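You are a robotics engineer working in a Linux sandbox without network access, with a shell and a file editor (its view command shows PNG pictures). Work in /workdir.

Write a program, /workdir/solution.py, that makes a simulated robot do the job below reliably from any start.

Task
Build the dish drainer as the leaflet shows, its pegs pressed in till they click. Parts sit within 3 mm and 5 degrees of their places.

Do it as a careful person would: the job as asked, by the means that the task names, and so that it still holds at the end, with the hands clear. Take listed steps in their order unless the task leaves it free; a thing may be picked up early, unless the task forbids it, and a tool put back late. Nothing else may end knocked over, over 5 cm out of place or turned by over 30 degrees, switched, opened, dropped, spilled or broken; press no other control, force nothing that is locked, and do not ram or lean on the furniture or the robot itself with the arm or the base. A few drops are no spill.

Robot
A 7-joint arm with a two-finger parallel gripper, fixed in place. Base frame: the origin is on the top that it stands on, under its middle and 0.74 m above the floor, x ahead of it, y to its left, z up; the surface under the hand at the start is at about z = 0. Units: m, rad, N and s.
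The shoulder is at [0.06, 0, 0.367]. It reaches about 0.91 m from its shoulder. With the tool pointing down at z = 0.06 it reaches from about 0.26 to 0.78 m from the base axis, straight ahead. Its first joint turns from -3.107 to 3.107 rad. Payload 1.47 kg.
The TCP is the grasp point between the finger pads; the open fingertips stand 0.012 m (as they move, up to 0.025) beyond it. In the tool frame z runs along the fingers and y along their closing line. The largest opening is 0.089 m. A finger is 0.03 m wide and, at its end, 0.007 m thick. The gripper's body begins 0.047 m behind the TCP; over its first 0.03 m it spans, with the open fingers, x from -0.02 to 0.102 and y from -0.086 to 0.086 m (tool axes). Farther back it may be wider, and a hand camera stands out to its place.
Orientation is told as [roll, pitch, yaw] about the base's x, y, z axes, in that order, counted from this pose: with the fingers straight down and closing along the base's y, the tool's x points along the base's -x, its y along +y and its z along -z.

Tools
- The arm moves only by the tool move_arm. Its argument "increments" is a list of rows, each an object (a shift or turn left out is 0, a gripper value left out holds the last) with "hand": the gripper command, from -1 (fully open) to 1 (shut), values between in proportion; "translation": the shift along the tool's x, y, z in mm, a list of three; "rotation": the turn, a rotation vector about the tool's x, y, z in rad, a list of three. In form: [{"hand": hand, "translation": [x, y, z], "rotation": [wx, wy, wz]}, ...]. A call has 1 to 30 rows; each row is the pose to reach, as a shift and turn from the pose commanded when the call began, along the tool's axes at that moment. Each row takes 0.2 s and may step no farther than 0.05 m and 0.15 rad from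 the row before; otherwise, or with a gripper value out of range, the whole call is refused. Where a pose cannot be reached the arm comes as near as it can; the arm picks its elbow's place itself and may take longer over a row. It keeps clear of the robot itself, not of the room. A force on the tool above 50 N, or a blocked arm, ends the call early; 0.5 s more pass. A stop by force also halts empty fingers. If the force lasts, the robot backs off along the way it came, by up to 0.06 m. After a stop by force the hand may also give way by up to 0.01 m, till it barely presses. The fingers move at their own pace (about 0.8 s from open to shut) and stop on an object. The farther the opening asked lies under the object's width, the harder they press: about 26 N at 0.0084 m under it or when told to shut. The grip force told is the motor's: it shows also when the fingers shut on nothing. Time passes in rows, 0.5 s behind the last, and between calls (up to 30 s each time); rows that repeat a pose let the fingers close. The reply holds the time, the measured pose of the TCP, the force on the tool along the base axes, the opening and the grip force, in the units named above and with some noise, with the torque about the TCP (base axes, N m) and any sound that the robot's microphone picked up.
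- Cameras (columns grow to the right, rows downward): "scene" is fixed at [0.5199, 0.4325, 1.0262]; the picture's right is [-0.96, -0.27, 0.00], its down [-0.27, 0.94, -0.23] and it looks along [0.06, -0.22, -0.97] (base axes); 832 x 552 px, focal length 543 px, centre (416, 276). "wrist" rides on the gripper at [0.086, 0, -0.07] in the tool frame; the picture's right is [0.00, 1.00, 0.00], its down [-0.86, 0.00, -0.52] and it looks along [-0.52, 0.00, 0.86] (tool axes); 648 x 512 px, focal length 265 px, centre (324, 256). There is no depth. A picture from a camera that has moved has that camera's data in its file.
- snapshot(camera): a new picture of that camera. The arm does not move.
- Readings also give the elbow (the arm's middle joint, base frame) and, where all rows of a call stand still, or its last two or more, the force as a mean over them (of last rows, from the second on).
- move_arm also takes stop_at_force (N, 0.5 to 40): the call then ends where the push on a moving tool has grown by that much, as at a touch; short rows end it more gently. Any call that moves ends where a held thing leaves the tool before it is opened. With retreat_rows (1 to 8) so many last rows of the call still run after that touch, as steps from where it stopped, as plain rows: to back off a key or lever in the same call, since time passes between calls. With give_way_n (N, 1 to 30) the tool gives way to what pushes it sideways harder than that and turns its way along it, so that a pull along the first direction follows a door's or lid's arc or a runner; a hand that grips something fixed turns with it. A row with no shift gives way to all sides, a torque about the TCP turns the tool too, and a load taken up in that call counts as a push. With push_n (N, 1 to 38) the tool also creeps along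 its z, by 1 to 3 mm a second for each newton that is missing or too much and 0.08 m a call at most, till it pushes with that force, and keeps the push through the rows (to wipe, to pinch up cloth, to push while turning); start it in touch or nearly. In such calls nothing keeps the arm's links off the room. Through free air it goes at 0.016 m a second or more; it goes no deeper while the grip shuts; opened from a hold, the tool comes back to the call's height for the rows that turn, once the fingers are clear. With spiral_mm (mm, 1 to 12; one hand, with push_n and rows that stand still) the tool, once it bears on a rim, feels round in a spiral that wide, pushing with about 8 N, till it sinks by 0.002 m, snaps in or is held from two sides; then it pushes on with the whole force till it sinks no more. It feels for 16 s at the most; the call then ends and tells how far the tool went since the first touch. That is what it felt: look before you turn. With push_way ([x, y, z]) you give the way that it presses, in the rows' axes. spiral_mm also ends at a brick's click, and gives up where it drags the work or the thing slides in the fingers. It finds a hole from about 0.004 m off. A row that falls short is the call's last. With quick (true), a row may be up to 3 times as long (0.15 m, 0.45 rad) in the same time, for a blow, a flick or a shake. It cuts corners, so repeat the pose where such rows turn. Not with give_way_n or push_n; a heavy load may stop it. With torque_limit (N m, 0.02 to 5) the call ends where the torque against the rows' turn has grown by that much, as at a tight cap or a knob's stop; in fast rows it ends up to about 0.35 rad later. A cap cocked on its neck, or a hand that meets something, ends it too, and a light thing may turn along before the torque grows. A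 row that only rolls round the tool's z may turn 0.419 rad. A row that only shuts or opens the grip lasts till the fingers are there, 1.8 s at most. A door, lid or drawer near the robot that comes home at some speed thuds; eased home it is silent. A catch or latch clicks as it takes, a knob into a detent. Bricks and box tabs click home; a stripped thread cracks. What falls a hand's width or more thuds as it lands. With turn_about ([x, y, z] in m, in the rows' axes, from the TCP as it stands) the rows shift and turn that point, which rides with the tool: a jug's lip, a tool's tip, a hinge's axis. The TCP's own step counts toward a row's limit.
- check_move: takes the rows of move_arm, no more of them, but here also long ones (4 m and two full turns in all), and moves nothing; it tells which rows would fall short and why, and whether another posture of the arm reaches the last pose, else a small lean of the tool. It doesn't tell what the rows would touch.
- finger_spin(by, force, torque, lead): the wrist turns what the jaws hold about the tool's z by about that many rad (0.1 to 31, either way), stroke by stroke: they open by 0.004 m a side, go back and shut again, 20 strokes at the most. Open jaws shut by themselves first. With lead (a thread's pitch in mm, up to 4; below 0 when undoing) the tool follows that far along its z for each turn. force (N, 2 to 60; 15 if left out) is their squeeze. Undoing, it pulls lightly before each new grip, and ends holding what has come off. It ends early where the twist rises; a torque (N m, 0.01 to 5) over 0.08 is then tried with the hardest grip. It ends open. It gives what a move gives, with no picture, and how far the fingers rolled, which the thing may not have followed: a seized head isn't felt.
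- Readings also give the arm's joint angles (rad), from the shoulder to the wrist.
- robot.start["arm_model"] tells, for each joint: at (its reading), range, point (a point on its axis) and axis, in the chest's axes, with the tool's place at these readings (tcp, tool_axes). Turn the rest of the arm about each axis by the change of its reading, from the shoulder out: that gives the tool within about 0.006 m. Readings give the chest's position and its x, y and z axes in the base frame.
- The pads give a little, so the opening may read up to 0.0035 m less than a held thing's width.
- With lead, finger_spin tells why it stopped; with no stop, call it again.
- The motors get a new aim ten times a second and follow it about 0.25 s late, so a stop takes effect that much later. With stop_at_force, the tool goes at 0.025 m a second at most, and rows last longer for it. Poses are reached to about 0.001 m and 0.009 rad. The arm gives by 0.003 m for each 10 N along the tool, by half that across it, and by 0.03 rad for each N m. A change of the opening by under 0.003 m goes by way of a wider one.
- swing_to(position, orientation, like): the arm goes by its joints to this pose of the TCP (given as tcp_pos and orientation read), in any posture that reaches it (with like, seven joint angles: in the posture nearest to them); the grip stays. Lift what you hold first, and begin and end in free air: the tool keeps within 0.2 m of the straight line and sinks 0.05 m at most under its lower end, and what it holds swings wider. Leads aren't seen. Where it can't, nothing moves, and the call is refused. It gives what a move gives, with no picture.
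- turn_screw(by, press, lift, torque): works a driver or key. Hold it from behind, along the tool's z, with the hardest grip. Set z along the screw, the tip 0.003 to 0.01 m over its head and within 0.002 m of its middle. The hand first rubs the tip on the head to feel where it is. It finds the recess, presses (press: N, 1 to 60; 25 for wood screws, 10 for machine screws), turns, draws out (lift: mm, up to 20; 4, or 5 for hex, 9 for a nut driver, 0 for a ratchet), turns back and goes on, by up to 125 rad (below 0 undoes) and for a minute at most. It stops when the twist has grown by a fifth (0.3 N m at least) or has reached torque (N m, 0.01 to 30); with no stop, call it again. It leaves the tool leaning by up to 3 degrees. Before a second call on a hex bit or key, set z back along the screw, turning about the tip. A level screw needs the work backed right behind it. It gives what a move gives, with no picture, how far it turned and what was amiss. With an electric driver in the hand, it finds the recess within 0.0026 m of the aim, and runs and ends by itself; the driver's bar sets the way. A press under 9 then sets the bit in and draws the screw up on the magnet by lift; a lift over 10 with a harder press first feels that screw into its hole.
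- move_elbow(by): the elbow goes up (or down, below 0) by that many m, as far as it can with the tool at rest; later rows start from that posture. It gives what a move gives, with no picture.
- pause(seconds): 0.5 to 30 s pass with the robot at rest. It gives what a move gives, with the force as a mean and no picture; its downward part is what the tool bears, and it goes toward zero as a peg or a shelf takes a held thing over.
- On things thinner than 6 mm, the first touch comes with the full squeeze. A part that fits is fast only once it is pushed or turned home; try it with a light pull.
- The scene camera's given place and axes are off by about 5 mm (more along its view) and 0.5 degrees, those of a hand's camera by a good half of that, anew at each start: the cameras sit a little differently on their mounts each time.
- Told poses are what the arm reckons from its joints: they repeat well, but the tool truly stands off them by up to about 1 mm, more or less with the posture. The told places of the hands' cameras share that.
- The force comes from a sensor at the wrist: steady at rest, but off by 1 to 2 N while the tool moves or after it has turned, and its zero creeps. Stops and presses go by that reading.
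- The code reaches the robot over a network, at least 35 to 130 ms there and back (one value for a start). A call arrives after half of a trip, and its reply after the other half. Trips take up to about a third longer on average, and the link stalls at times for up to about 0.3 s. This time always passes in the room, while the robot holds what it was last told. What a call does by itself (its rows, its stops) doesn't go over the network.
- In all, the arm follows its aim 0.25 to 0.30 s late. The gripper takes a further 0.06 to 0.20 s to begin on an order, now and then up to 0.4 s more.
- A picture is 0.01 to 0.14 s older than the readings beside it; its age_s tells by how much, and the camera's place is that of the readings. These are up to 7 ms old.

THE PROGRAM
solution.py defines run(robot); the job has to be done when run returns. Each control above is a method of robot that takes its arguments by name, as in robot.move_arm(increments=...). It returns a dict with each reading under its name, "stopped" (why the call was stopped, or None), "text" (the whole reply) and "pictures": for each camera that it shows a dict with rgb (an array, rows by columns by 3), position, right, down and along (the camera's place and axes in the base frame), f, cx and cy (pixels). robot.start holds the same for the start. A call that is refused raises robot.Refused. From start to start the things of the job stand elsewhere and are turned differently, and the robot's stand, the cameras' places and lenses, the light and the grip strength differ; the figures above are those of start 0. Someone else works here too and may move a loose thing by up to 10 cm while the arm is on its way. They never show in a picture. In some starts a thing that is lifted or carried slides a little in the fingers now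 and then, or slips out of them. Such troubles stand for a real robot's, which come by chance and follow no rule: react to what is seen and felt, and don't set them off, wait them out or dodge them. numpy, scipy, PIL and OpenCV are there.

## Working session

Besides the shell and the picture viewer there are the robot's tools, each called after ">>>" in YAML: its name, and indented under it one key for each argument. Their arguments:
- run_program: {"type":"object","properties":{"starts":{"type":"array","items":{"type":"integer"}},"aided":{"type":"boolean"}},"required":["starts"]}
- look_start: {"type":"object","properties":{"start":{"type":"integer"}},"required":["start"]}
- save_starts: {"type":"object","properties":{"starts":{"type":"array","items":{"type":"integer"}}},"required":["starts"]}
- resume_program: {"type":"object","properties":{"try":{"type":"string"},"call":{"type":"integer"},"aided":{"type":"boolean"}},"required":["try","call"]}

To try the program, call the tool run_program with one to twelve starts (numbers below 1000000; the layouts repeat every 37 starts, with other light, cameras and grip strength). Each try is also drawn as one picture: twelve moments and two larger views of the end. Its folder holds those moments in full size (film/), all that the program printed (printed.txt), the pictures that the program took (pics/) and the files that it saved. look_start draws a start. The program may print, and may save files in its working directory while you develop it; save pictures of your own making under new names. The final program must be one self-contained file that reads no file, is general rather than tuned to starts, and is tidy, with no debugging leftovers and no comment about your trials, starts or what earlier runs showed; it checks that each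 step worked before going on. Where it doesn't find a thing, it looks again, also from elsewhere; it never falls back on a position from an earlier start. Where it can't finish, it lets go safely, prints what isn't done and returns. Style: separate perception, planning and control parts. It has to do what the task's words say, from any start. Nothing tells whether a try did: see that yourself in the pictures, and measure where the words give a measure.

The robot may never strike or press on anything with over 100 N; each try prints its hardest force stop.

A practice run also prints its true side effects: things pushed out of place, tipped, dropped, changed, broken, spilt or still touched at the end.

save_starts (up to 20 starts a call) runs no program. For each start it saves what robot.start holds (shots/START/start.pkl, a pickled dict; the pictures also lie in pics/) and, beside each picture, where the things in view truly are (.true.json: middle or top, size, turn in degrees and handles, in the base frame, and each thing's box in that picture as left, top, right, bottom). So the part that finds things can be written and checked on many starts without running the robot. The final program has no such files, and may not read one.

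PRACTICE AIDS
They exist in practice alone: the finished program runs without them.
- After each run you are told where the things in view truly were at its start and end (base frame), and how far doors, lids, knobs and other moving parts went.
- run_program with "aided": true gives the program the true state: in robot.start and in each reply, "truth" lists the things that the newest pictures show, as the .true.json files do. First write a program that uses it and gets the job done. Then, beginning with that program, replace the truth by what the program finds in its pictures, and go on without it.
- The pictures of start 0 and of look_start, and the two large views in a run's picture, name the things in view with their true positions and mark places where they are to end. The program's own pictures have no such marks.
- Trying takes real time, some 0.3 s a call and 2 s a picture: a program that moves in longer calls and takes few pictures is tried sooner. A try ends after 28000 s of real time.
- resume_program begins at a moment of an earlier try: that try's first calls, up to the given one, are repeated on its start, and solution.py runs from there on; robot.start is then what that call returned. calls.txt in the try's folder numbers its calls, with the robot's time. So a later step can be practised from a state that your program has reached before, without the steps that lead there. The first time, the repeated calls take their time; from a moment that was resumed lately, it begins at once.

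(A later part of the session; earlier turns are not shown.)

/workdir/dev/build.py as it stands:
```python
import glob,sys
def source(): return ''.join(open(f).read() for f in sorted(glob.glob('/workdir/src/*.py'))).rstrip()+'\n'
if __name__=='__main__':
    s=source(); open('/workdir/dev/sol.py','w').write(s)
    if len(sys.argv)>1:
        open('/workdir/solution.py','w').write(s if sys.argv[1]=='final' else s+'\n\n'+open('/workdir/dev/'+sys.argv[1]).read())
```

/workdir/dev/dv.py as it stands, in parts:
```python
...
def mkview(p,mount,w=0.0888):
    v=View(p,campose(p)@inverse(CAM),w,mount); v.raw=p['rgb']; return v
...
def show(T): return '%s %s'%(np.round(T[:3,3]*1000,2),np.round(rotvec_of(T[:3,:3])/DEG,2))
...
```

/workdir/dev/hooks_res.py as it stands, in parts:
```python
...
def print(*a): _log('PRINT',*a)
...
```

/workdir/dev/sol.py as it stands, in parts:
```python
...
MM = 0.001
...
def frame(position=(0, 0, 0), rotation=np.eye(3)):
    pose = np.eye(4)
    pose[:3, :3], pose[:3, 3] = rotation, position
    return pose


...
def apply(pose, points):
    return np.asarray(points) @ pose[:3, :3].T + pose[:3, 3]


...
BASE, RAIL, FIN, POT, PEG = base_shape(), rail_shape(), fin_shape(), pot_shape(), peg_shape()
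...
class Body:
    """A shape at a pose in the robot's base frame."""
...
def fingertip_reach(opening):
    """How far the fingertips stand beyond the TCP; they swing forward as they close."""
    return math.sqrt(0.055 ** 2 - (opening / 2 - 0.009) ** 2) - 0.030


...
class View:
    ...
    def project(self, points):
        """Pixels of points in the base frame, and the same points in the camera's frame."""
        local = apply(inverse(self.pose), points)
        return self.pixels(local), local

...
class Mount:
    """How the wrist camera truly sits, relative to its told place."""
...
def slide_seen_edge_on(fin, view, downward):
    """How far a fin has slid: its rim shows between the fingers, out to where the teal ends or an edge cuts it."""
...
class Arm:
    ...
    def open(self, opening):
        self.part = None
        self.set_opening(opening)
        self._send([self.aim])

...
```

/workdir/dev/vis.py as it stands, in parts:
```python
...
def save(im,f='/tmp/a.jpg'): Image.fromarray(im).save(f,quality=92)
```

View /tmp/m1010.png

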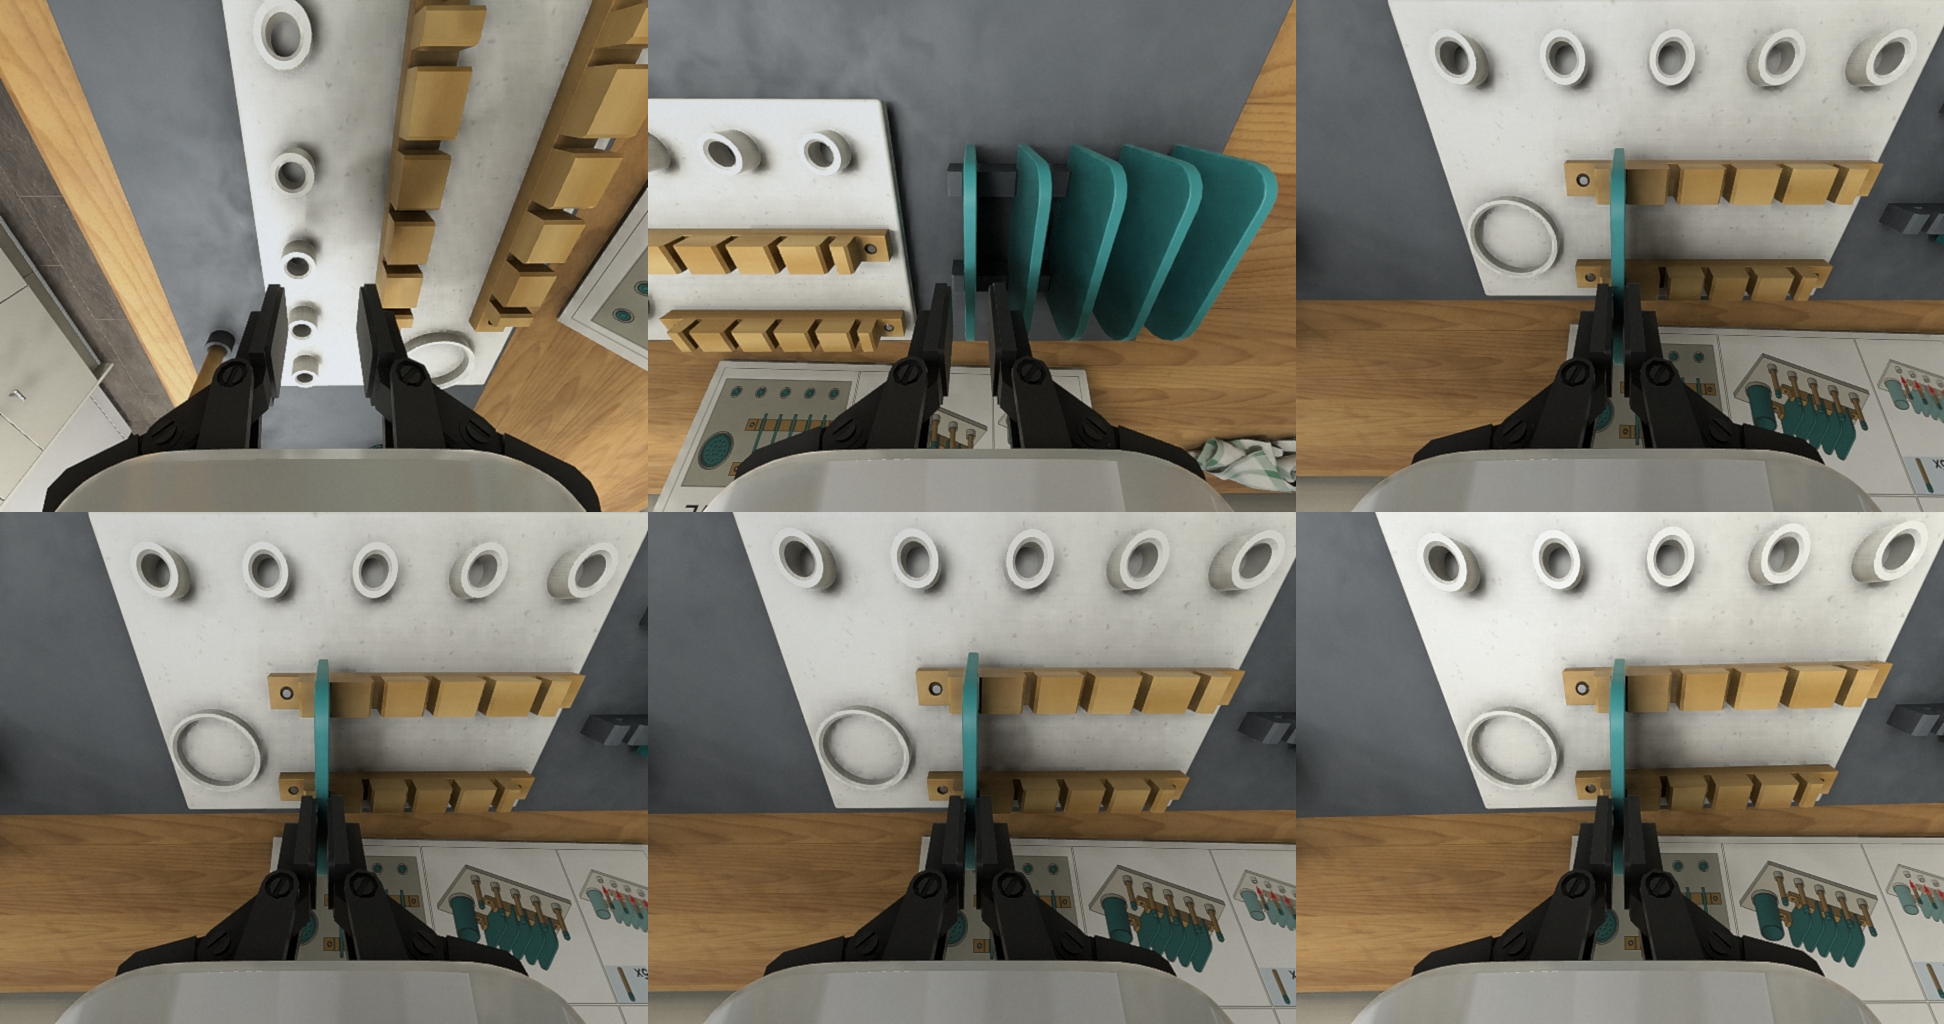

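```bash
cd /workdir; cat dev/dv.py; cat dev/py; sed -n 1,135p src/20_vision.py; cat runs/038_start1010/pics/082_wrist.json
```

```text
import sys,pickle,glob,time,json,os
sys.path.insert(0,'/workdir/dev')
import build; open('/workdir/dev/sol.py','w').write(build.source())
import sol
from sol import *
from PIL import Image
np.set_printoptions(precision=4,suppress=True,linewidth=170)
_s=pickle.load(open('/workdir/shots/0/start.pkl','rb'))
def campose(p): return frame(p['position'],Rotation.from_matrix(np.column_stack([p[k] for k in ('right','down','along')])).as_matrix())
CAM=inverse(frame(_s['tcp_pos'],Rotation.from_euler('xyz',_s['orientation']).as_matrix()@FINGERS_DOWN))@campose(_s['pictures']['wrist'])
def mkview(p,mount,w=0.0888):
    v=View(p,campose(p)@inverse(CAM),w,mount); v.raw=p['rgb']; return v
def draw(view,bodies,others=None,k=2,mask=False,crop=None):
    im=cv2.resize(view.raw,None,fx=k,fy=k,interpolation=cv2.INTER_CUBIC)
    if mask:
        m=cv2.resize(view.free.reshape(view.size[::-1]).astype(np.uint8),None,fx=k,fy=k,interpolation=0); im[m==0]=im[m==0]*0.7+[0,0,70]
    for b in bodies:
        if b.shape.edges is None: continue
        t=Trace(b,view,[o for o in (bodies if others is None else others) if o is not b],3)
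        ok=(t.weights*np.exp(-0.5*(t.offsets/0.9)**2)).max(axis=1) if len(t.points) else []
        for p,o in zip(t.pixels,ok):
            q=((p+0.5)*k-0.5)*16; cv2.circle(im,(int(q[0]),int(q[1])),20,(0,255,0) if o>0.5 else (255,0,0),-1,cv2.LINE_AA,4)
    if crop: im=im[crop[1]*k:crop[3]*k,crop[0]*k:crop[2]*k]
    return im
def sheet(ims,cols=2,f='/tmp/a.jpg'):
    h=max(i.shape[0] for i in ims); w=max(i.shape[1] for i in ims)
    M=np.zeros((h*((len(ims)+cols-1)//cols),w*cols,3),np.uint8)
    for n,i in enumerate(ims): M[n//cols*h:n//cols*h+i.shape[0],n%cols*w:n%cols*w+i.shape[1]]=i
    Image.fromarray(M).save(f,quality=90)
def show(T): return '%s %s'%(np.round(T[:3,3]*1000,2),np.round(rotvec_of(T[:3,:3])/DEG,2))
def nominal(by):
    B=[Body(BASE,frame((0.53,by,0.023)))]
    B+=[Body(RAIL,frame((x,by,0.008),turn(Z*90*DEG))) for x in (0.33,0.272)]
    B+=[Body(FIN,frame((0.734+0.034*k,by+0.015,0.017))) for k in range(5)]
    B+=[Body(POT,frame((0.198,by-0.025,0.008)))]
    B+=[Body(PEG,frame((0.43-0.058*k,by+0.152,0.008))) for k in range(5)]
    return B
def dimfit(make,p0,poses,views,others,blurs=(3,2,1.3,0.8,0.8),sig=3,boxes=None):
    """make(p)->edges array; fits p (mm) with bodies fixed at poses"""
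    p=np.array(p0,float)
    def body(p,T):
        s=Shape.__new__(Shape); s.edges=make(p); s.boxes=boxes if boxes is not None else np.array([box((900,901),(0,1),(0,1))]); s.middle=np.zeros(3); return Body(s,T)
    for blur in blurs:
        N=np.eye(len(p))/sig**2; r=-(p-p0)/sig**2; sup=np.zeros(2)
        for T in poses:
            b=body(p,T); oth=[o for o in others if np.abs(o.pose-T).max()>1e-9]
            bs=[body(p+1e-4*e,T) for e in np.eye(len(p))]
            for v in views:
                t=Trace(b,v,oth,math.ceil(2.5*blur))
                if not len(t.points): continue
                miss,w,_,_=t.equations(blur); sup+=t.support()
                eye=apply(inverse(T),v.pose[:3,3])
                J=np.array([((v.project(apply(T,outline_samples(x.shape,eye)[0][t.index]))[0]-t.pixels)*t.normals).sum(1)/1e-4 for x in bs]).T
                N+=(J.T*w)@J; r-=(J.T*w)@miss
        p=p+np.linalg.solve(N,r)
    return np.round(p,2),round(sup[0]/sup[1],2)
def jointmount(B,V,m,n=4):
    for blur in (2,1.3,0.8,0.8)[:n]:
        N=np.eye(6)*1e3; r=np.zeros(6)
        for b in B:
            for v in V:
                t=Trace(b,v,[o for o in B if o is not b],math.ceil(2.5*blur))
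                miss,w,_,J=t.equations(blur); N+=(J.T*w)@J; r-=(J.T*w)@miss
        d=np.linalg.solve(N,r); m.error=m.error@frame(d[:3],turn(d[3:]))
def survey(s,run='008'):
    S=pickle.load(open(f'/workdir/runs/{run}_start{s}/shots.pkl','rb')); m=Mount()
    V=[mkview(x[2]['pictures']['wrist'],m) for x in S]
    T={}
    for x in S:
        for t in x[2]['truth']: T[(t['name'],tuple(t['centre']))]=t
    return V,m,list(T.values())

SH={s.name:s for s in (BASE,RAIL,FIN,POT,PEG,COMB,PEG_HOLDER)}
class Run:
    def __init__(s,name):
        d=glob.glob(f'/workdir/runs/{name}')[0]; s.raw,s.events,s.start=pickle.load(open(d+'/dump.pkl','rb')); s.mount=Mount(); s.cache={}; s.dir=d
        for e in s.events:
            if e[0]=='find': s.mount.error=e[2]['mount']; break
    def view(s,n):
        if n not in s.cache:
            x=s.raw[n]
            if isinstance(x['pic']['rgb'],tuple): o,sh=x['pic']['rgb']; x['pic']['rgb']=np.fromfile(s.dir+'/raw.bin',np.uint8,int(np.prod(sh)),offset=o).reshape(sh)
            v=View(x['pic'],x['tool'],x['w'],s.mount); v.raw=x['pic']['rgb']; v.n=n; v.truth=x['truth']; s.cache[n]=v
        return s.cache[n]
    def bycall(s,*c): return [s.view(n) for n,x in enumerate(s.raw) if any(a<=x['call']<=b for a,b in [k if isinstance(k,tuple) else (k,k) for k in c])]
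    def scene(s,e):
        ev=s.events[e]; st=ev[2] if ev[0]=='find' else ev[1]; sc=Scene(); sc.mount=s.mount
        for n,T in st['bodies']:
            b=Body(SH[n],T)
            if n=='base': sc.base=b
            elif b.shape in STEPS: sc.parts.append(b)
            else: sc.holders.append(b)
        return sc
    def refit(s,e):
        _,ns,n,pre,post,oth,m,lee=s.events[e]
        return [s.view(i) for i in ns],Body(SH[n],pre),Body(SH[n],post),[Body(SH[a],T) for a,T in oth],lee
#!/bin/bash
PYTHONPATH=/workdir/dev:$PYTHONPATH OMP_NUM_THREADS=1 OPENBLAS_NUM_THREADS=1 exec python3 "$@"
# ======================================================================================
# Perception
# ======================================================================================

DIRECTIONS = 8


class View:
    """One picture of the wrist camera, with the maps that the searches and fits read."""

    def __init__(self, picture, tool, opening, mount):
        axes = np.column_stack([picture[key] for key in ("right", "down", "along")])
        self.told = frame(picture["position"], Rotation.from_matrix(axes).as_matrix())
        self.tool, self.mount = tool, mount
        self.f = float(picture["f"])
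        self.centre = np.array([picture["cx"], picture["cy"]], float) - 0.5
        rgb = cv2.GaussianBlur(np.asarray(picture["rgb"], np.float32), (0, 0), 0.7)
        self.size = np.array(rgb.shape[1::-1])
        self.tensor = self._edge_tensor(rgb)
        self.free = self._beside_hand(opening)
        self._colours = self._colour_maps(rgb.reshape(-1, 3))

    @property
    def pose(self):
        return self.told @ self.mount.error

    def project(self, points):
        """Pixels of points in the base frame, and the same points in the camera's frame."""
        local = apply(inverse(self.pose), points)
        return self.pixels(local), local

    def pixels(self, local):
        return local[..., :2] * (self.f / np.maximum(local[..., 2:], 0.005)) + self.centre

    def cells(self, pixels):
        """Flat indices of pixels into the maps; those outside land on the border, which isn't free."""
        u = np.clip(pixels[..., 0] + 0.5, 0, self.size[0] - 1).astype(np.int32)
        v = np.clip(pixels[..., 1] + 0.5, 0, self.size[1] - 1).astype(np.int32)
        return v * self.size[0] + u

    def colour(self, which, cells):
        """How much the cells look teal, wooden or white, from 0 to 1."""
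        return self._colours[which, cells] / np.float32(255)

    def nearness(self, direction, cells):
        """How near the cells are to an edge that runs in one of several directions, from 0 to 1."""
        return self._nearness[direction, cells] / np.float32(255)

    @staticmethod
    def _edge_tensor(rgb):
        dx = cv2.Scharr(rgb, cv2.CV_32F, 1, 0) / 32
        dy = cv2.Scharr(rgb, cv2.CV_32F, 0, 1) / 32
        level = cv2.GaussianBlur(rgb.mean(axis=2), (0, 0), 4) + 25
        return np.dstack([(dx * dx - dy * dy).mean(axis=2), 2 * (dx * dy).mean(axis=2), level])

    def _colour_maps(self, rgb):
        """The colours are judged with the camera's cast taken out."""
        red, green, blue = (rgb / colour_cast(rgb[self.free][::7])).T
        teal = ramp((green - red) / (green + red + 20), 0.045, 0.13)
        wood = ramp((red - blue) / (red + blue + 20), 0.10, 0.19) * ramp(red - green, 0, 5)
        white = ramp(green / np.percentile(green, 97), 0.55, 0.75) * (1 - np.maximum(teal, wood))
        return (np.array([teal, wood, white]) * 255).astype(np.uint8)

    def _nearness(self):
        maps = []
        for angle in np.arange(DIRECTIONS) * 2 * math.pi / DIRECTIONS:
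            across = -self.tensor[..., 0] * math.cos(angle) - self.tensor[..., 1] * math.sin(angle)
            aligned = ramp(across / (np.hypot(self.tensor[..., 0], self.tensor[..., 1]) + 1e-6), 0.6, 0.9)
            strength = edge_weight(np.sqrt(np.maximum(across, 0)) / self.tensor[..., 2]) * aligned
            spread = cv2.GaussianBlur(cv2.dilate(strength, np.ones((3, 3), np.uint8)), (0, 0), 1.5)
            maps.append((spread.ravel() * 255).astype(np.uint8))
        return np.array(maps)

    def _beside_hand(self, opening):
        free = np.zeros(self.size[::-1], np.uint8)
        free[3:-3, 3:-3] = 1
        for part in finger_boxes(opening) + [box((-25, 25), (-57, 57), (-65, -44.5))]:
            pixels, _ = self.project(apply(self.tool, box_corners([part])))
            cv2.fillConvexPoly(free, cv2.convexHull(np.clip(pixels, -4000, 4000).astype(np.int32)), 0)
        return cv2.erode(free, np.ones((5, 5), np.uint8)).ravel().astype(bool)

    def edges_across(self, pixels, normals, reach, keep=3):
        """The strongest edges within reach along each normal: offsets in pixels, and weights."""
        steps = np.arange(-reach - 1, reach + 1.1, 0.5)
        where = (pixels[:, None] + steps[:, None] * normals[:, None]).astype(np.float32)
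        tensor = cv2.remap(self.tensor, where[..., 0], where[..., 1], cv2.INTER_CUBIC, borderMode=cv2.BORDER_REPLICATE)
        nx, ny = normals[:, :1], normals[:, 1:]
        slope = np.sqrt(np.maximum(tensor[..., 0] * (nx * nx - ny * ny) + tensor[..., 1] * 2 * nx * ny, 0))
        before, here, after = slope[:, :-2], slope[:, 1:-1], slope[:, 2:]
        peak = (here > before) & (here >= after) & self.free[self.cells(where[:, 1:-1])]
        weight = np.where(peak, edge_weight(here / tensor[:, 1:-1, 2]), 0)
        offset = steps[1:-1] + 0.25 * (after - before) / np.maximum(2 * here - before - after, 1e-6)
        best = np.argsort(-weight, axis=1)[:, :keep]
        weight = np.take_along_axis(weight, best, 1)
        return np.where(weight > 0, np.take_along_axis(offset, best, 1), 0), weight


def ramp(values, low, high):
    return np.clip((values - low) / (high - low), 0, 1)


def colour_cast(pixels):
    """The colour that grey things have in a picture, narrowed down from the roughly grey pixels."""
    pixels = pixels[(pixels.max(axis=1) > 50) & (pixels.max(axis=1) < 200)]
    cast = np.ones(3)
    for tolerance in (0.3, 0.16, 0.12):
        neutral = pixels / cast
        greys = np.vstack([pixels[np.ptp(neutral, axis=1) < tolerance * neutral.max(axis=1)], np.tile(cast, (50, 1))])
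        cast = np.median(greys / greys[:, 1:2], axis=0)
    return cast.astype(np.float32)


def edge_weight(contrast):
    """From 0 for grain and texture to 1 for a clear edge."""
    return contrast ** 3 / (contrast ** 3 + 0.03 ** 3)


class Mount:
    """How the wrist camera truly sits, relative to its told place."""

    def __init__(self):
        self.error = np.eye(4)


def outline_samples(shape, eyes, rows=slice(None)):
    """Edge points of a shape as seen from eyes (in its own frame), and whether they face them."""
    edges = shape.edges[rows]
    points, along, face_a, face_b, radius = edges[:, 0:3], edges[:, 3:6], edges[:, 6:9], edges[:, 9:12], edges[:, 12:]
    sight = eyes[..., None, :] - points
    facing = ((sight * face_a).sum(axis=-1) >= 0) | ((sight * face_b).sum(axis=-1) >= 0)
    if radius.any():
        points = points + radius * unit(np.cross(along, sight))
    return np.broadcast_to(points, sight.shape), along, facing

{"position": [0.5017, 0.0848, 0.2093], "right": [1.0, 0.0017, -0.0026], "down": [0.0028, -0.8582, 0.5133], "along": [-0.0014, -0.5133, -0.8582], "f": 265.3, "cx": 324.0, "cy": 256.0, "age_s": 0.043}
```

```bash
cd /workdir; python3 - <<'E'
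from PIL import Image
fs=[('038_start1010','082'),('038_start1010','089'),('038_start1010','099'),('038_start1010','113'),('037_start1003','127')]
ims=[Image.open(f'runs/{r}/pics/{f}_wrist.png').crop((274,130,374,460)).resize((330,1089),Image.LANCZOS) for r,f in fs]
m=Image.new('RGB',(330*5,1089))
for i,im in enumerate(ims): m.paste(im,(i*330,0))
m.save('/tmp/m.png')
E
ls runs | tr '\n' ' '; df -h /workdir | tail -1; cat dev/slips.py dev/t_hand.py
```

```text
003_start0 004_start0 005_start0 006_start0 007_start1 007_start10 007_start11 007_start12 007_start13 007_start14 007_start16 007_start3 007_start4 007_start5 007_start8 007_start9 008_start15 008_start2 008_start20 008_start24 008_start27 008_start28 008_start43 008_start7 009_start0 010_start0 010_start1 010_start12 010_start2 010_start22 010_start24 010_start27 010_start3 010_start5 010_start6 010_start7 010_start8 011_start37 011_start38 011_start40 011_start41 011_start42 011_start45 011_start46 011_start47 011_start48 011_start49 011_start57 011_start59 012_start37 012_start38 012_start40 012_start41 012_start42 012_start45 012_start46 012_start47 012_start48 012_start49 012_start50 012_start51 013_start37 013_start42 013_start47 013_start48 013_start49 013_start51 013_start57 013_start59 014_start22 014_start3 014_start42 014_start47 014_start48 014_start51 014_start6 014_start8 015_start0 015_start1 015_start10 015_start12 015_start13 015_start4 015_start5 015_start9 016_start8 017_start8 018_start5 019_start5 020_start60 020_start61 020_start62 020_start63 020_start64 020_start65 020_start66 020_start67 021_start68 021_start69 021_start70 021_start71 021_start72 021_start73 022_start74 022_start75 022_start76 022_start77 022_start78 022_start79 023_start77 024_start76 025_start78 026_start79 027_start80 027_start81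 027_start82 027_start83 027_start84 027_start85 027_start86 027_start87 030_start81 031_start84 032_start225 032_start81 032_start82 032_start87 032_start88 032_start89 032_start90 032_start91 033_start82 034_start82 035_start82 036_start89 037_start1001 037_start1002 037_start1003 037_start1004 037_start1005 037_start1006 037_start1007 037_start1008 038_start1009 038_start1010 038_start1011 038_start1012 038_start1013 038_start1014 038_start1015 038_start1016 /dev/vda        252G   16G   66G  19% /
import glob,re,collections,sys
lifts=collections.Counter(); n=0
for d in sorted(sum([glob.glob(p) for p in sys.argv[1:]],[])):
    try: L=open(d+'/log.txt').read().split('\n')
    except OSError: continue
    n+=1; plan='PLAN'
    for i,l in enumerate(L):
        if 'PLAN' in l: plan=l
        m=re.search(r'INSERT True (\w+)',l)
        if m: lifts[m[1]]+=1
        if 'slipped out' in l:
            t=[x for x in L[i:i+14] if 'TRUTH' in x]
            print(d,plan.split('PLAN')[1][:72],'|',re.sub(r'.*move_','',L[i-1])[:48],'|',t[0].split('elsewhere')[1] if t else '')
        elif 'left the tool' in l: print(d,'   left',re.sub(r'.*move_','',l)[:100])
print(n,lifts)
import sys,re; sys.path.insert(0,'/workdir/dev')
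from dv import *
NM={'rail':'slotted rail','fin':'plate fin','pot':'cutlery pot','peg':'cup peg'}
rng=np.random.default_rng(0); out={}
for d in sys.argv[2:]:
    R=Run(d); seen=set()
    for l in open(R.dir+'/log.txt'):
        m=re.search(r'c(\d+) .*REFIT e(\d+) check_in_hand (\w+)',l)
        if not m or m[1] in seen or m[3] not in sys.argv[1]: continue
        seen.add(m[1]); V,pre,post,oth,lee=R.refit(int(m[2]))
        c=min((np.array(t['centre']) for t in V[0].truth if t['name']==NM[m[3]]),key=lambda c:np.linalg.norm(c-post.middle))
        res=[]
        for up in (0,0.009):
            b=Body(pre.shape,shifted(pre.pose,up*Z)); t0=time.time(); refit_held(b,V[0],oth,rng); res.append(np.r_[(b.middle-c)*1000,likeness(b,V,oth)])
        out.setdefault(m[3],[]).append(np.r_[(pre.middle-c)*1000,(post.middle-c)*1000,res[0],res[1]])
        if max(abs(res[0][2]+1),abs(res[1][2]+1),abs(res[0][0])*2)>3: print(d,m[2],out[m[3]][-1].round(1).tolist())
    R.cache={}
for k,v in out.items(): print(k,len(v),'\n mean',np.mean(v,0).round(1),'\n sd  ',np.std(v,0).round(1))
print(time.time()-t0)
```

View /tmp/m.png

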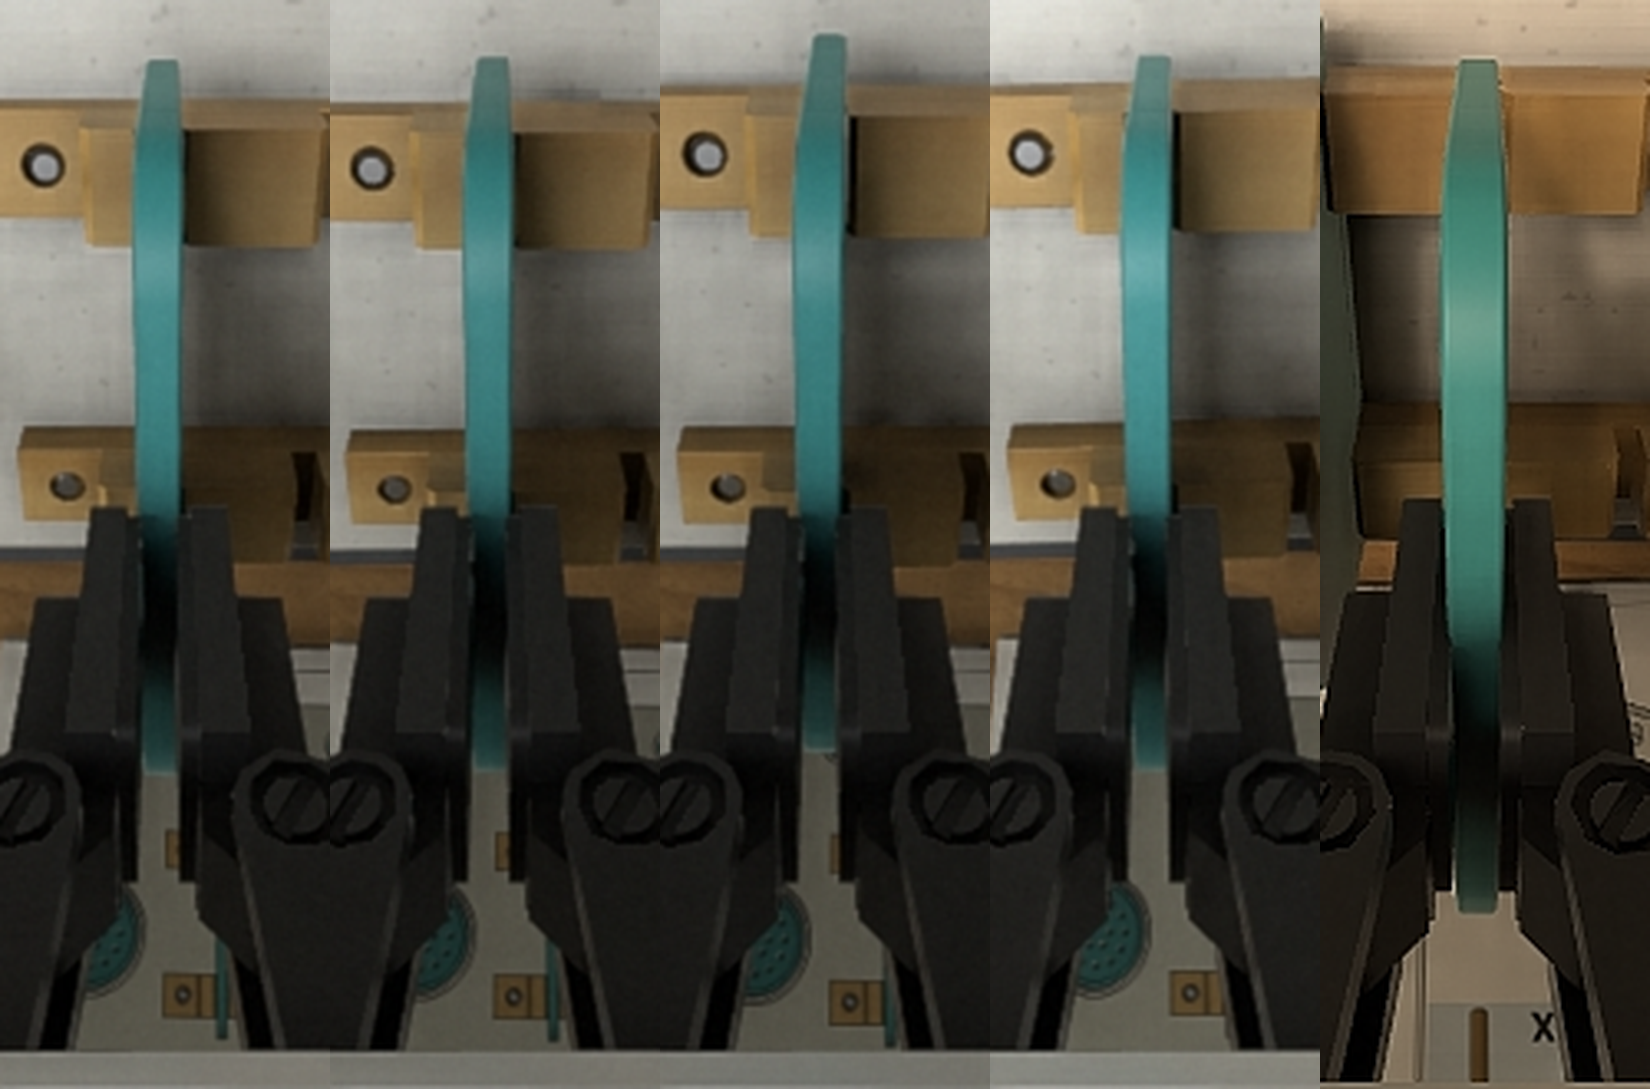

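```bash
cd /workdir/dev; cat > t2.py <<'E'
from dv import *
def load(run,n,w):
    p=json.load(open(f'/workdir/runs/{run}/pics/{n}_wrist.json')); p['rgb']=np.array(Image.open(f'/workdir/runs/{run}/pics/{n}_wrist.png').convert('RGB'))
    return mkview(p,Mount(),w)
for run,pick,n in (('038_start1010','074','082'),('038_start1010','074','089'),('038_start1010','074','099'),('037_start1003','119','127')):
    v=load(run,n,0.006)
    print(show(v.tool))
    # fin 30 mm deep in the fingers
    top=v.tool[2,3]-fingertip_reach(0.006)+0.030
    fin=Body(FIN,frame((v.tool[0,3],v.tool[1,3],top-0.0695)))
    print('slide',slide_seen_edge_on(fin,v,-Z))
    slides=np.arange(32,-6,-2)*MM
    rim=apply(fin.pose,FIN.edges[:,:3]*[0,1,1]); px=v.project(rim+slides[:,None,None]*-Z)[0]
    print([(round(s*1000),round(p[:,1].max())) for s,p in zip(slides,px)])
E
./py t2.py; grep -h "HELD.* fin" ../runs/0[123]*/log.txt | sed 's/.* d \[//' | awk -F'[],]' '{printf "%d\n", -$3/2}' | sort -n | uniq -c
```

```text
[501.75  -1.55 139.39] [-127.08 -127.18   -0.13]
slide 0.0
[(32, 363), (30, 366), (28, 369), (26, 372), (24, 376), (22, 379), (20, 382), (18, 385), (16, 389), (14, 393), (12, 396), (10, 400), (8, 404), (6, 408), (4, 412), (2, 416), (0, 420), (-2, 425), (-4, 430)]
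[501.22  -1.31 138.97] [127.09 127.13   0.72]
slide 0.0
[(32, 363), (30, 366), (28, 369), (26, 372), (24, 375), (22, 379), (20, 382), (18, 385), (16, 389), (14, 392), (12, 396), (10, 400), (8, 404), (6, 408), (4, 412), (2, 416), (0, 420), (-2, 425), (-4, 429)]
[499.25  -4.46 134.45] [126.77 127.     0.21]
slide 0.0
[(32, 362), (30, 365), (28, 368), (26, 371), (24, 375), (22, 378), (20, 381), (18, 385), (16, 388), (14, 392), (12, 395), (10, 399), (8, 403), (6, 407), (4, 411), (2, 415), (0, 420), (-2, 424), (-4, 429)]
[569.84  -3.53 145.61] [127.27 127.17  -0.47]
slide 0.006
[(32, 362), (30, 365), (28, 368), (26, 372), (24, 375), (22, 378), (20, 381), (18, 385), (16, 388), (14, 392), (12, 395), (10, 399), (8, 403), (6, 407), (4, 411), (2, 415), (0, 420), (-2, 424), (-4, 429)]
      2 -2
     16 -1
    212 0
     20 1
     16 2
     12 3
      7 4
      4 5
      4 6
      1 7
      1 8
      5 9
      2 10
```

```bash
cd /workdir/runs/038_start1010; python3 - <<'E'
from PIL import Image,ImageDraw
fs=['136','150','155','172','186','209','215','222','232','256','278','284']
ims=[Image.open(f'pics/{f}_wrist.png').resize((486,384)) for f in fs]
w,h=ims[0].size
m=Image.new('RGB',(4*w,3*h))
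for i,im in enumerate(ims):
    ImageDraw.Draw(im).text((5,5),fs[i],fill=(255,0,0)); m.paste(im,((i%4)*w,(i//4)*h))
m.save('/tmp/m.jpg',quality=88)
E
sed -n 127,142p calls.txt | tr '\n' ';'; echo;  sed -n 176,206p calls.txt | tr '\n' ';'; echo; sed -n 240,274p calls.txt | tr '\n' ';'
```

```text
127 227.0 s snapshot;128 258.3 s move_arm;129 259.5 s swing_to;130 260.6 s move_arm;131 260.7 s snapshot;132 261.9 s move_arm;133 263.5 s move_arm;134 264.9 s move_arm;135 266.6 s move_arm;136 270.9 s move_arm;137 273.2 s move_arm;138 274.4 s move_arm;139 275.5 s move_arm;140 277.2 s move_arm;141 278.5 s swing_to;142 278.6 s snapshot;
176 352.9 s snapshot;177 384.3 s move_arm;178 386.7 s swing_to;179 389.2 s move_arm;180 389.3 s snapshot;181 391.2 s move_arm;182 393.0 s move_arm;183 394.2 s move_arm;184 396.0 s move_arm;185 398.7 s move_arm;186 398.8 s snapshot;187 400.0 s move_arm;188 402.1 s move_arm;189 403.4 s move_arm;190 404.3 s move_arm;191 405.8 s move_arm;192 405.8 s snapshot;193 407.2 s move_arm;194 409.3 s move_arm;195 410.6 s move_arm;196 423.8 s move_arm;197 425.0 s move_arm;198 426.3 s move_arm;199 427.2 s move_arm;200 428.1 s swing_to;201 428.2 s snapshot;202 429.5 s move_arm;203 431.9 s move_arm;204 433.6 s move_arm;205 435.6 s swing_to;206 435.7 s snapshot;
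240 503.7 s snapshot;241 535.1 s move_arm;242 537.0 s swing_to;243 538.8 s move_arm;244 538.8 s snapshot;245 540.0 s move_arm;246 541.6 s move_arm;247 542.8 s move_arm;248 544.5 s move_arm;249 545.9 s move_arm;250 545.9 s snapshot;251 547.2 s move_arm;252 549.6 s move_arm;253 551.0 s move_arm;254 552.2 s move_arm;255 553.4 s move_arm;256 554.2 s move_arm;257 555.1 s swing_to;258 555.2 s snapshot;259 557.6 s move_arm;260 560.2 s swing_to;261 560.3 s snapshot;262 561.5 s move_arm;263 563.6 s move_arm;264 564.8 s move_arm;265 566.6 s move_arm;266 570.3 s move_arm;267 571.1 s move_arm;268 575.0 s move_arm;269 576.5 s move_arm;270 577.7 s move_arm;271 580.0 s move_arm;272 581.7 s move_arm;273 584.2 s swing_to;274 584.3 s snapshot;
```

View /tmp/m.jpg

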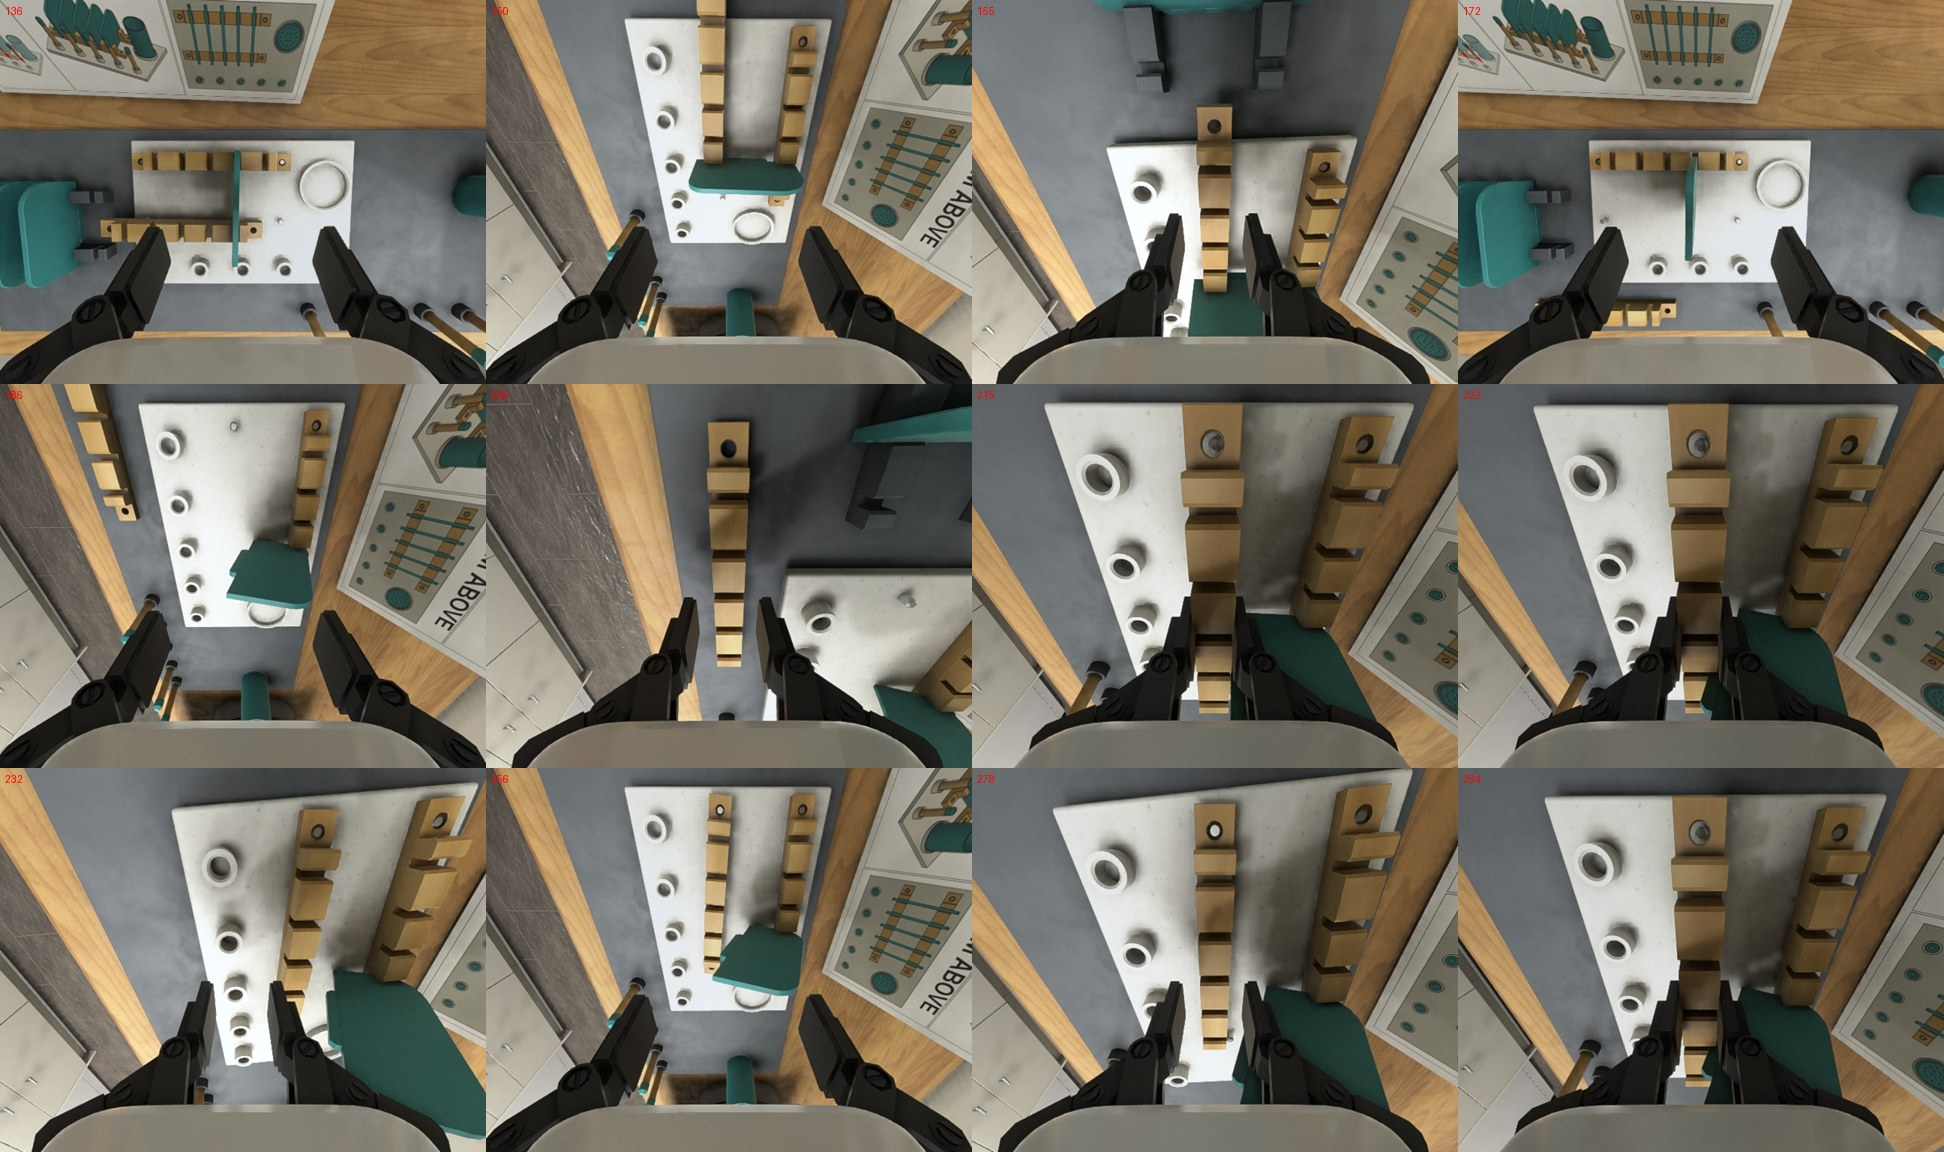

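```bash
cd /workdir/runs/038_start1010; python3 - <<'E'
import glob,json,re
L=[l.split() for l in open('calls.txt')]
snaps=[(int(l[0]),l[1]) for l in L if l[3]=='snapshot']
ps=sorted(glob.glob('pics/*_wrist.json'))[1:]
keep=[]
for (c,t),p in list(zip(snaps,ps))[64:152]:
    j=json.load(open(p))
    if j['position'][2]<0.25 or abs(j['position'][0]-0.53)+abs(j['position'][1]+0.026)<0.01: keep.append((c,t,p[5:8],j['position']))
print(len(keep))
from PIL import Image,ImageDraw
w,h=324,256
m=Image.new('RGB',(6*w,((len(keep)+5)//6)*h))
for i,(c,t,f,pos) in enumerate(keep):
    im=Image.open(f'pics/{f}_wrist.png').resize((w,h))
    d=ImageDraw.Draw(im); d.rectangle((0,0,w,14),fill=(0,0,0)); d.text((5,2),f'{f} c{c} {t}s {pos}',fill=(255,255,0)); m.paste(im,((i%6)*w,(i//6)*h))
m.save('/tmp/m.jpg',quality=88)
E
sed -n 160,200p /workdir/src/40_plan.py
```

```text
33
        across = np.cross(Z, approach) * np.sign(np.cross(Z, approach)[0] * way)
        corner = np.array([way * (3 + below), y, 30.75]) * MM
        tip = corner - 16 * MM * across if pitch else corner
        depth = (6 + below) * MM / math.cos(pitch * DEG)
        yield Grasp(tip, approach, side * Z, 77.5 * MM, depth, 2 + abs(y) / 20 + abs(pitch) / 10 - below / 8, skims=below < 0)


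def round_grasps(width, holds, room, pitches=(0, 12, 22, 32, 45, 60, 75)):
    """Grasps across a round part: each hold is a height on its axis, an overshoot and a cost."""
    for (height, overshoot, cost), pitch, spin, side in itertools.product(holds, pitches, range(0, 360, 15), (-1, 1)):
        if pitch or side > 0:
            closing = turn(Z * spin * DEG) @ Y
            approach = turn(closing * pitch * DEG) @ -Z
            tip = Z * height * MM + approach * overshoot * MM
            yield Grasp(tip, approach, side * closing, width, (overshoot + 22) * MM, cost, room=room, skims=overshoot < 6)


def peg_grasps():
    """Grasps on a peg's cap, and across its shaft to get it out of a tight spot where it lies."""
    yield from round_grasps(15.6 * MM, [(82, 22, 0), (82, 12, 0.7)], 8 * MM)
    for hold, pitches in (((72, 2.5, 1.4), (60, 75)), ((69, -2, 2), (45, 60)), ((68, -7, 2.5), (45,))):
        yield from round_grasps(15.6 * MM, [hold], 7 * MM, pitches)
    yield from round_grasps(14 * MM, [(height, 4.5, 3) for height in (8, 20, 32, 44, 56)], 3.5 * MM, (90,))
    yield from round_grasps(15.6 * MM, [(height, 4.5, 3) for height in (70, 84, 96)], 3.5 * MM, (90,))


GRASPS = {RAIL: list(rail_grasps()), FIN: list(fin_grasps()), PEG: list(peg_grasps()),
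          POT: list(round_grasps(58 * MM, [(74, 22, 0), (82, 18, 0.4), (58, 18, 0.6), (58, 10, 1.2)], 12 * MM))}


def gap(boxes, pose, points, far=0.03):
    """The least distance of the points from boxes at a pose, up to far."""
    local = apply(inverse(pose), points)
    local = local[((local > boxes[:, 0].min(axis=0) - far) & (local < boxes[:, 1].max(axis=0) + far)).all(axis=1)]
    return min(far, box_distance(boxes, local).min()) if len(local) else far


@functools.lru_cache(maxsize=200)
def hand_shape(opening):
    """The boxes of the fingers, those of the rest of the hand, and the corners of them all."""
    fingers, body = np.array(finger_boxes(opening)), np.array(HOUSING + WRIST)
```

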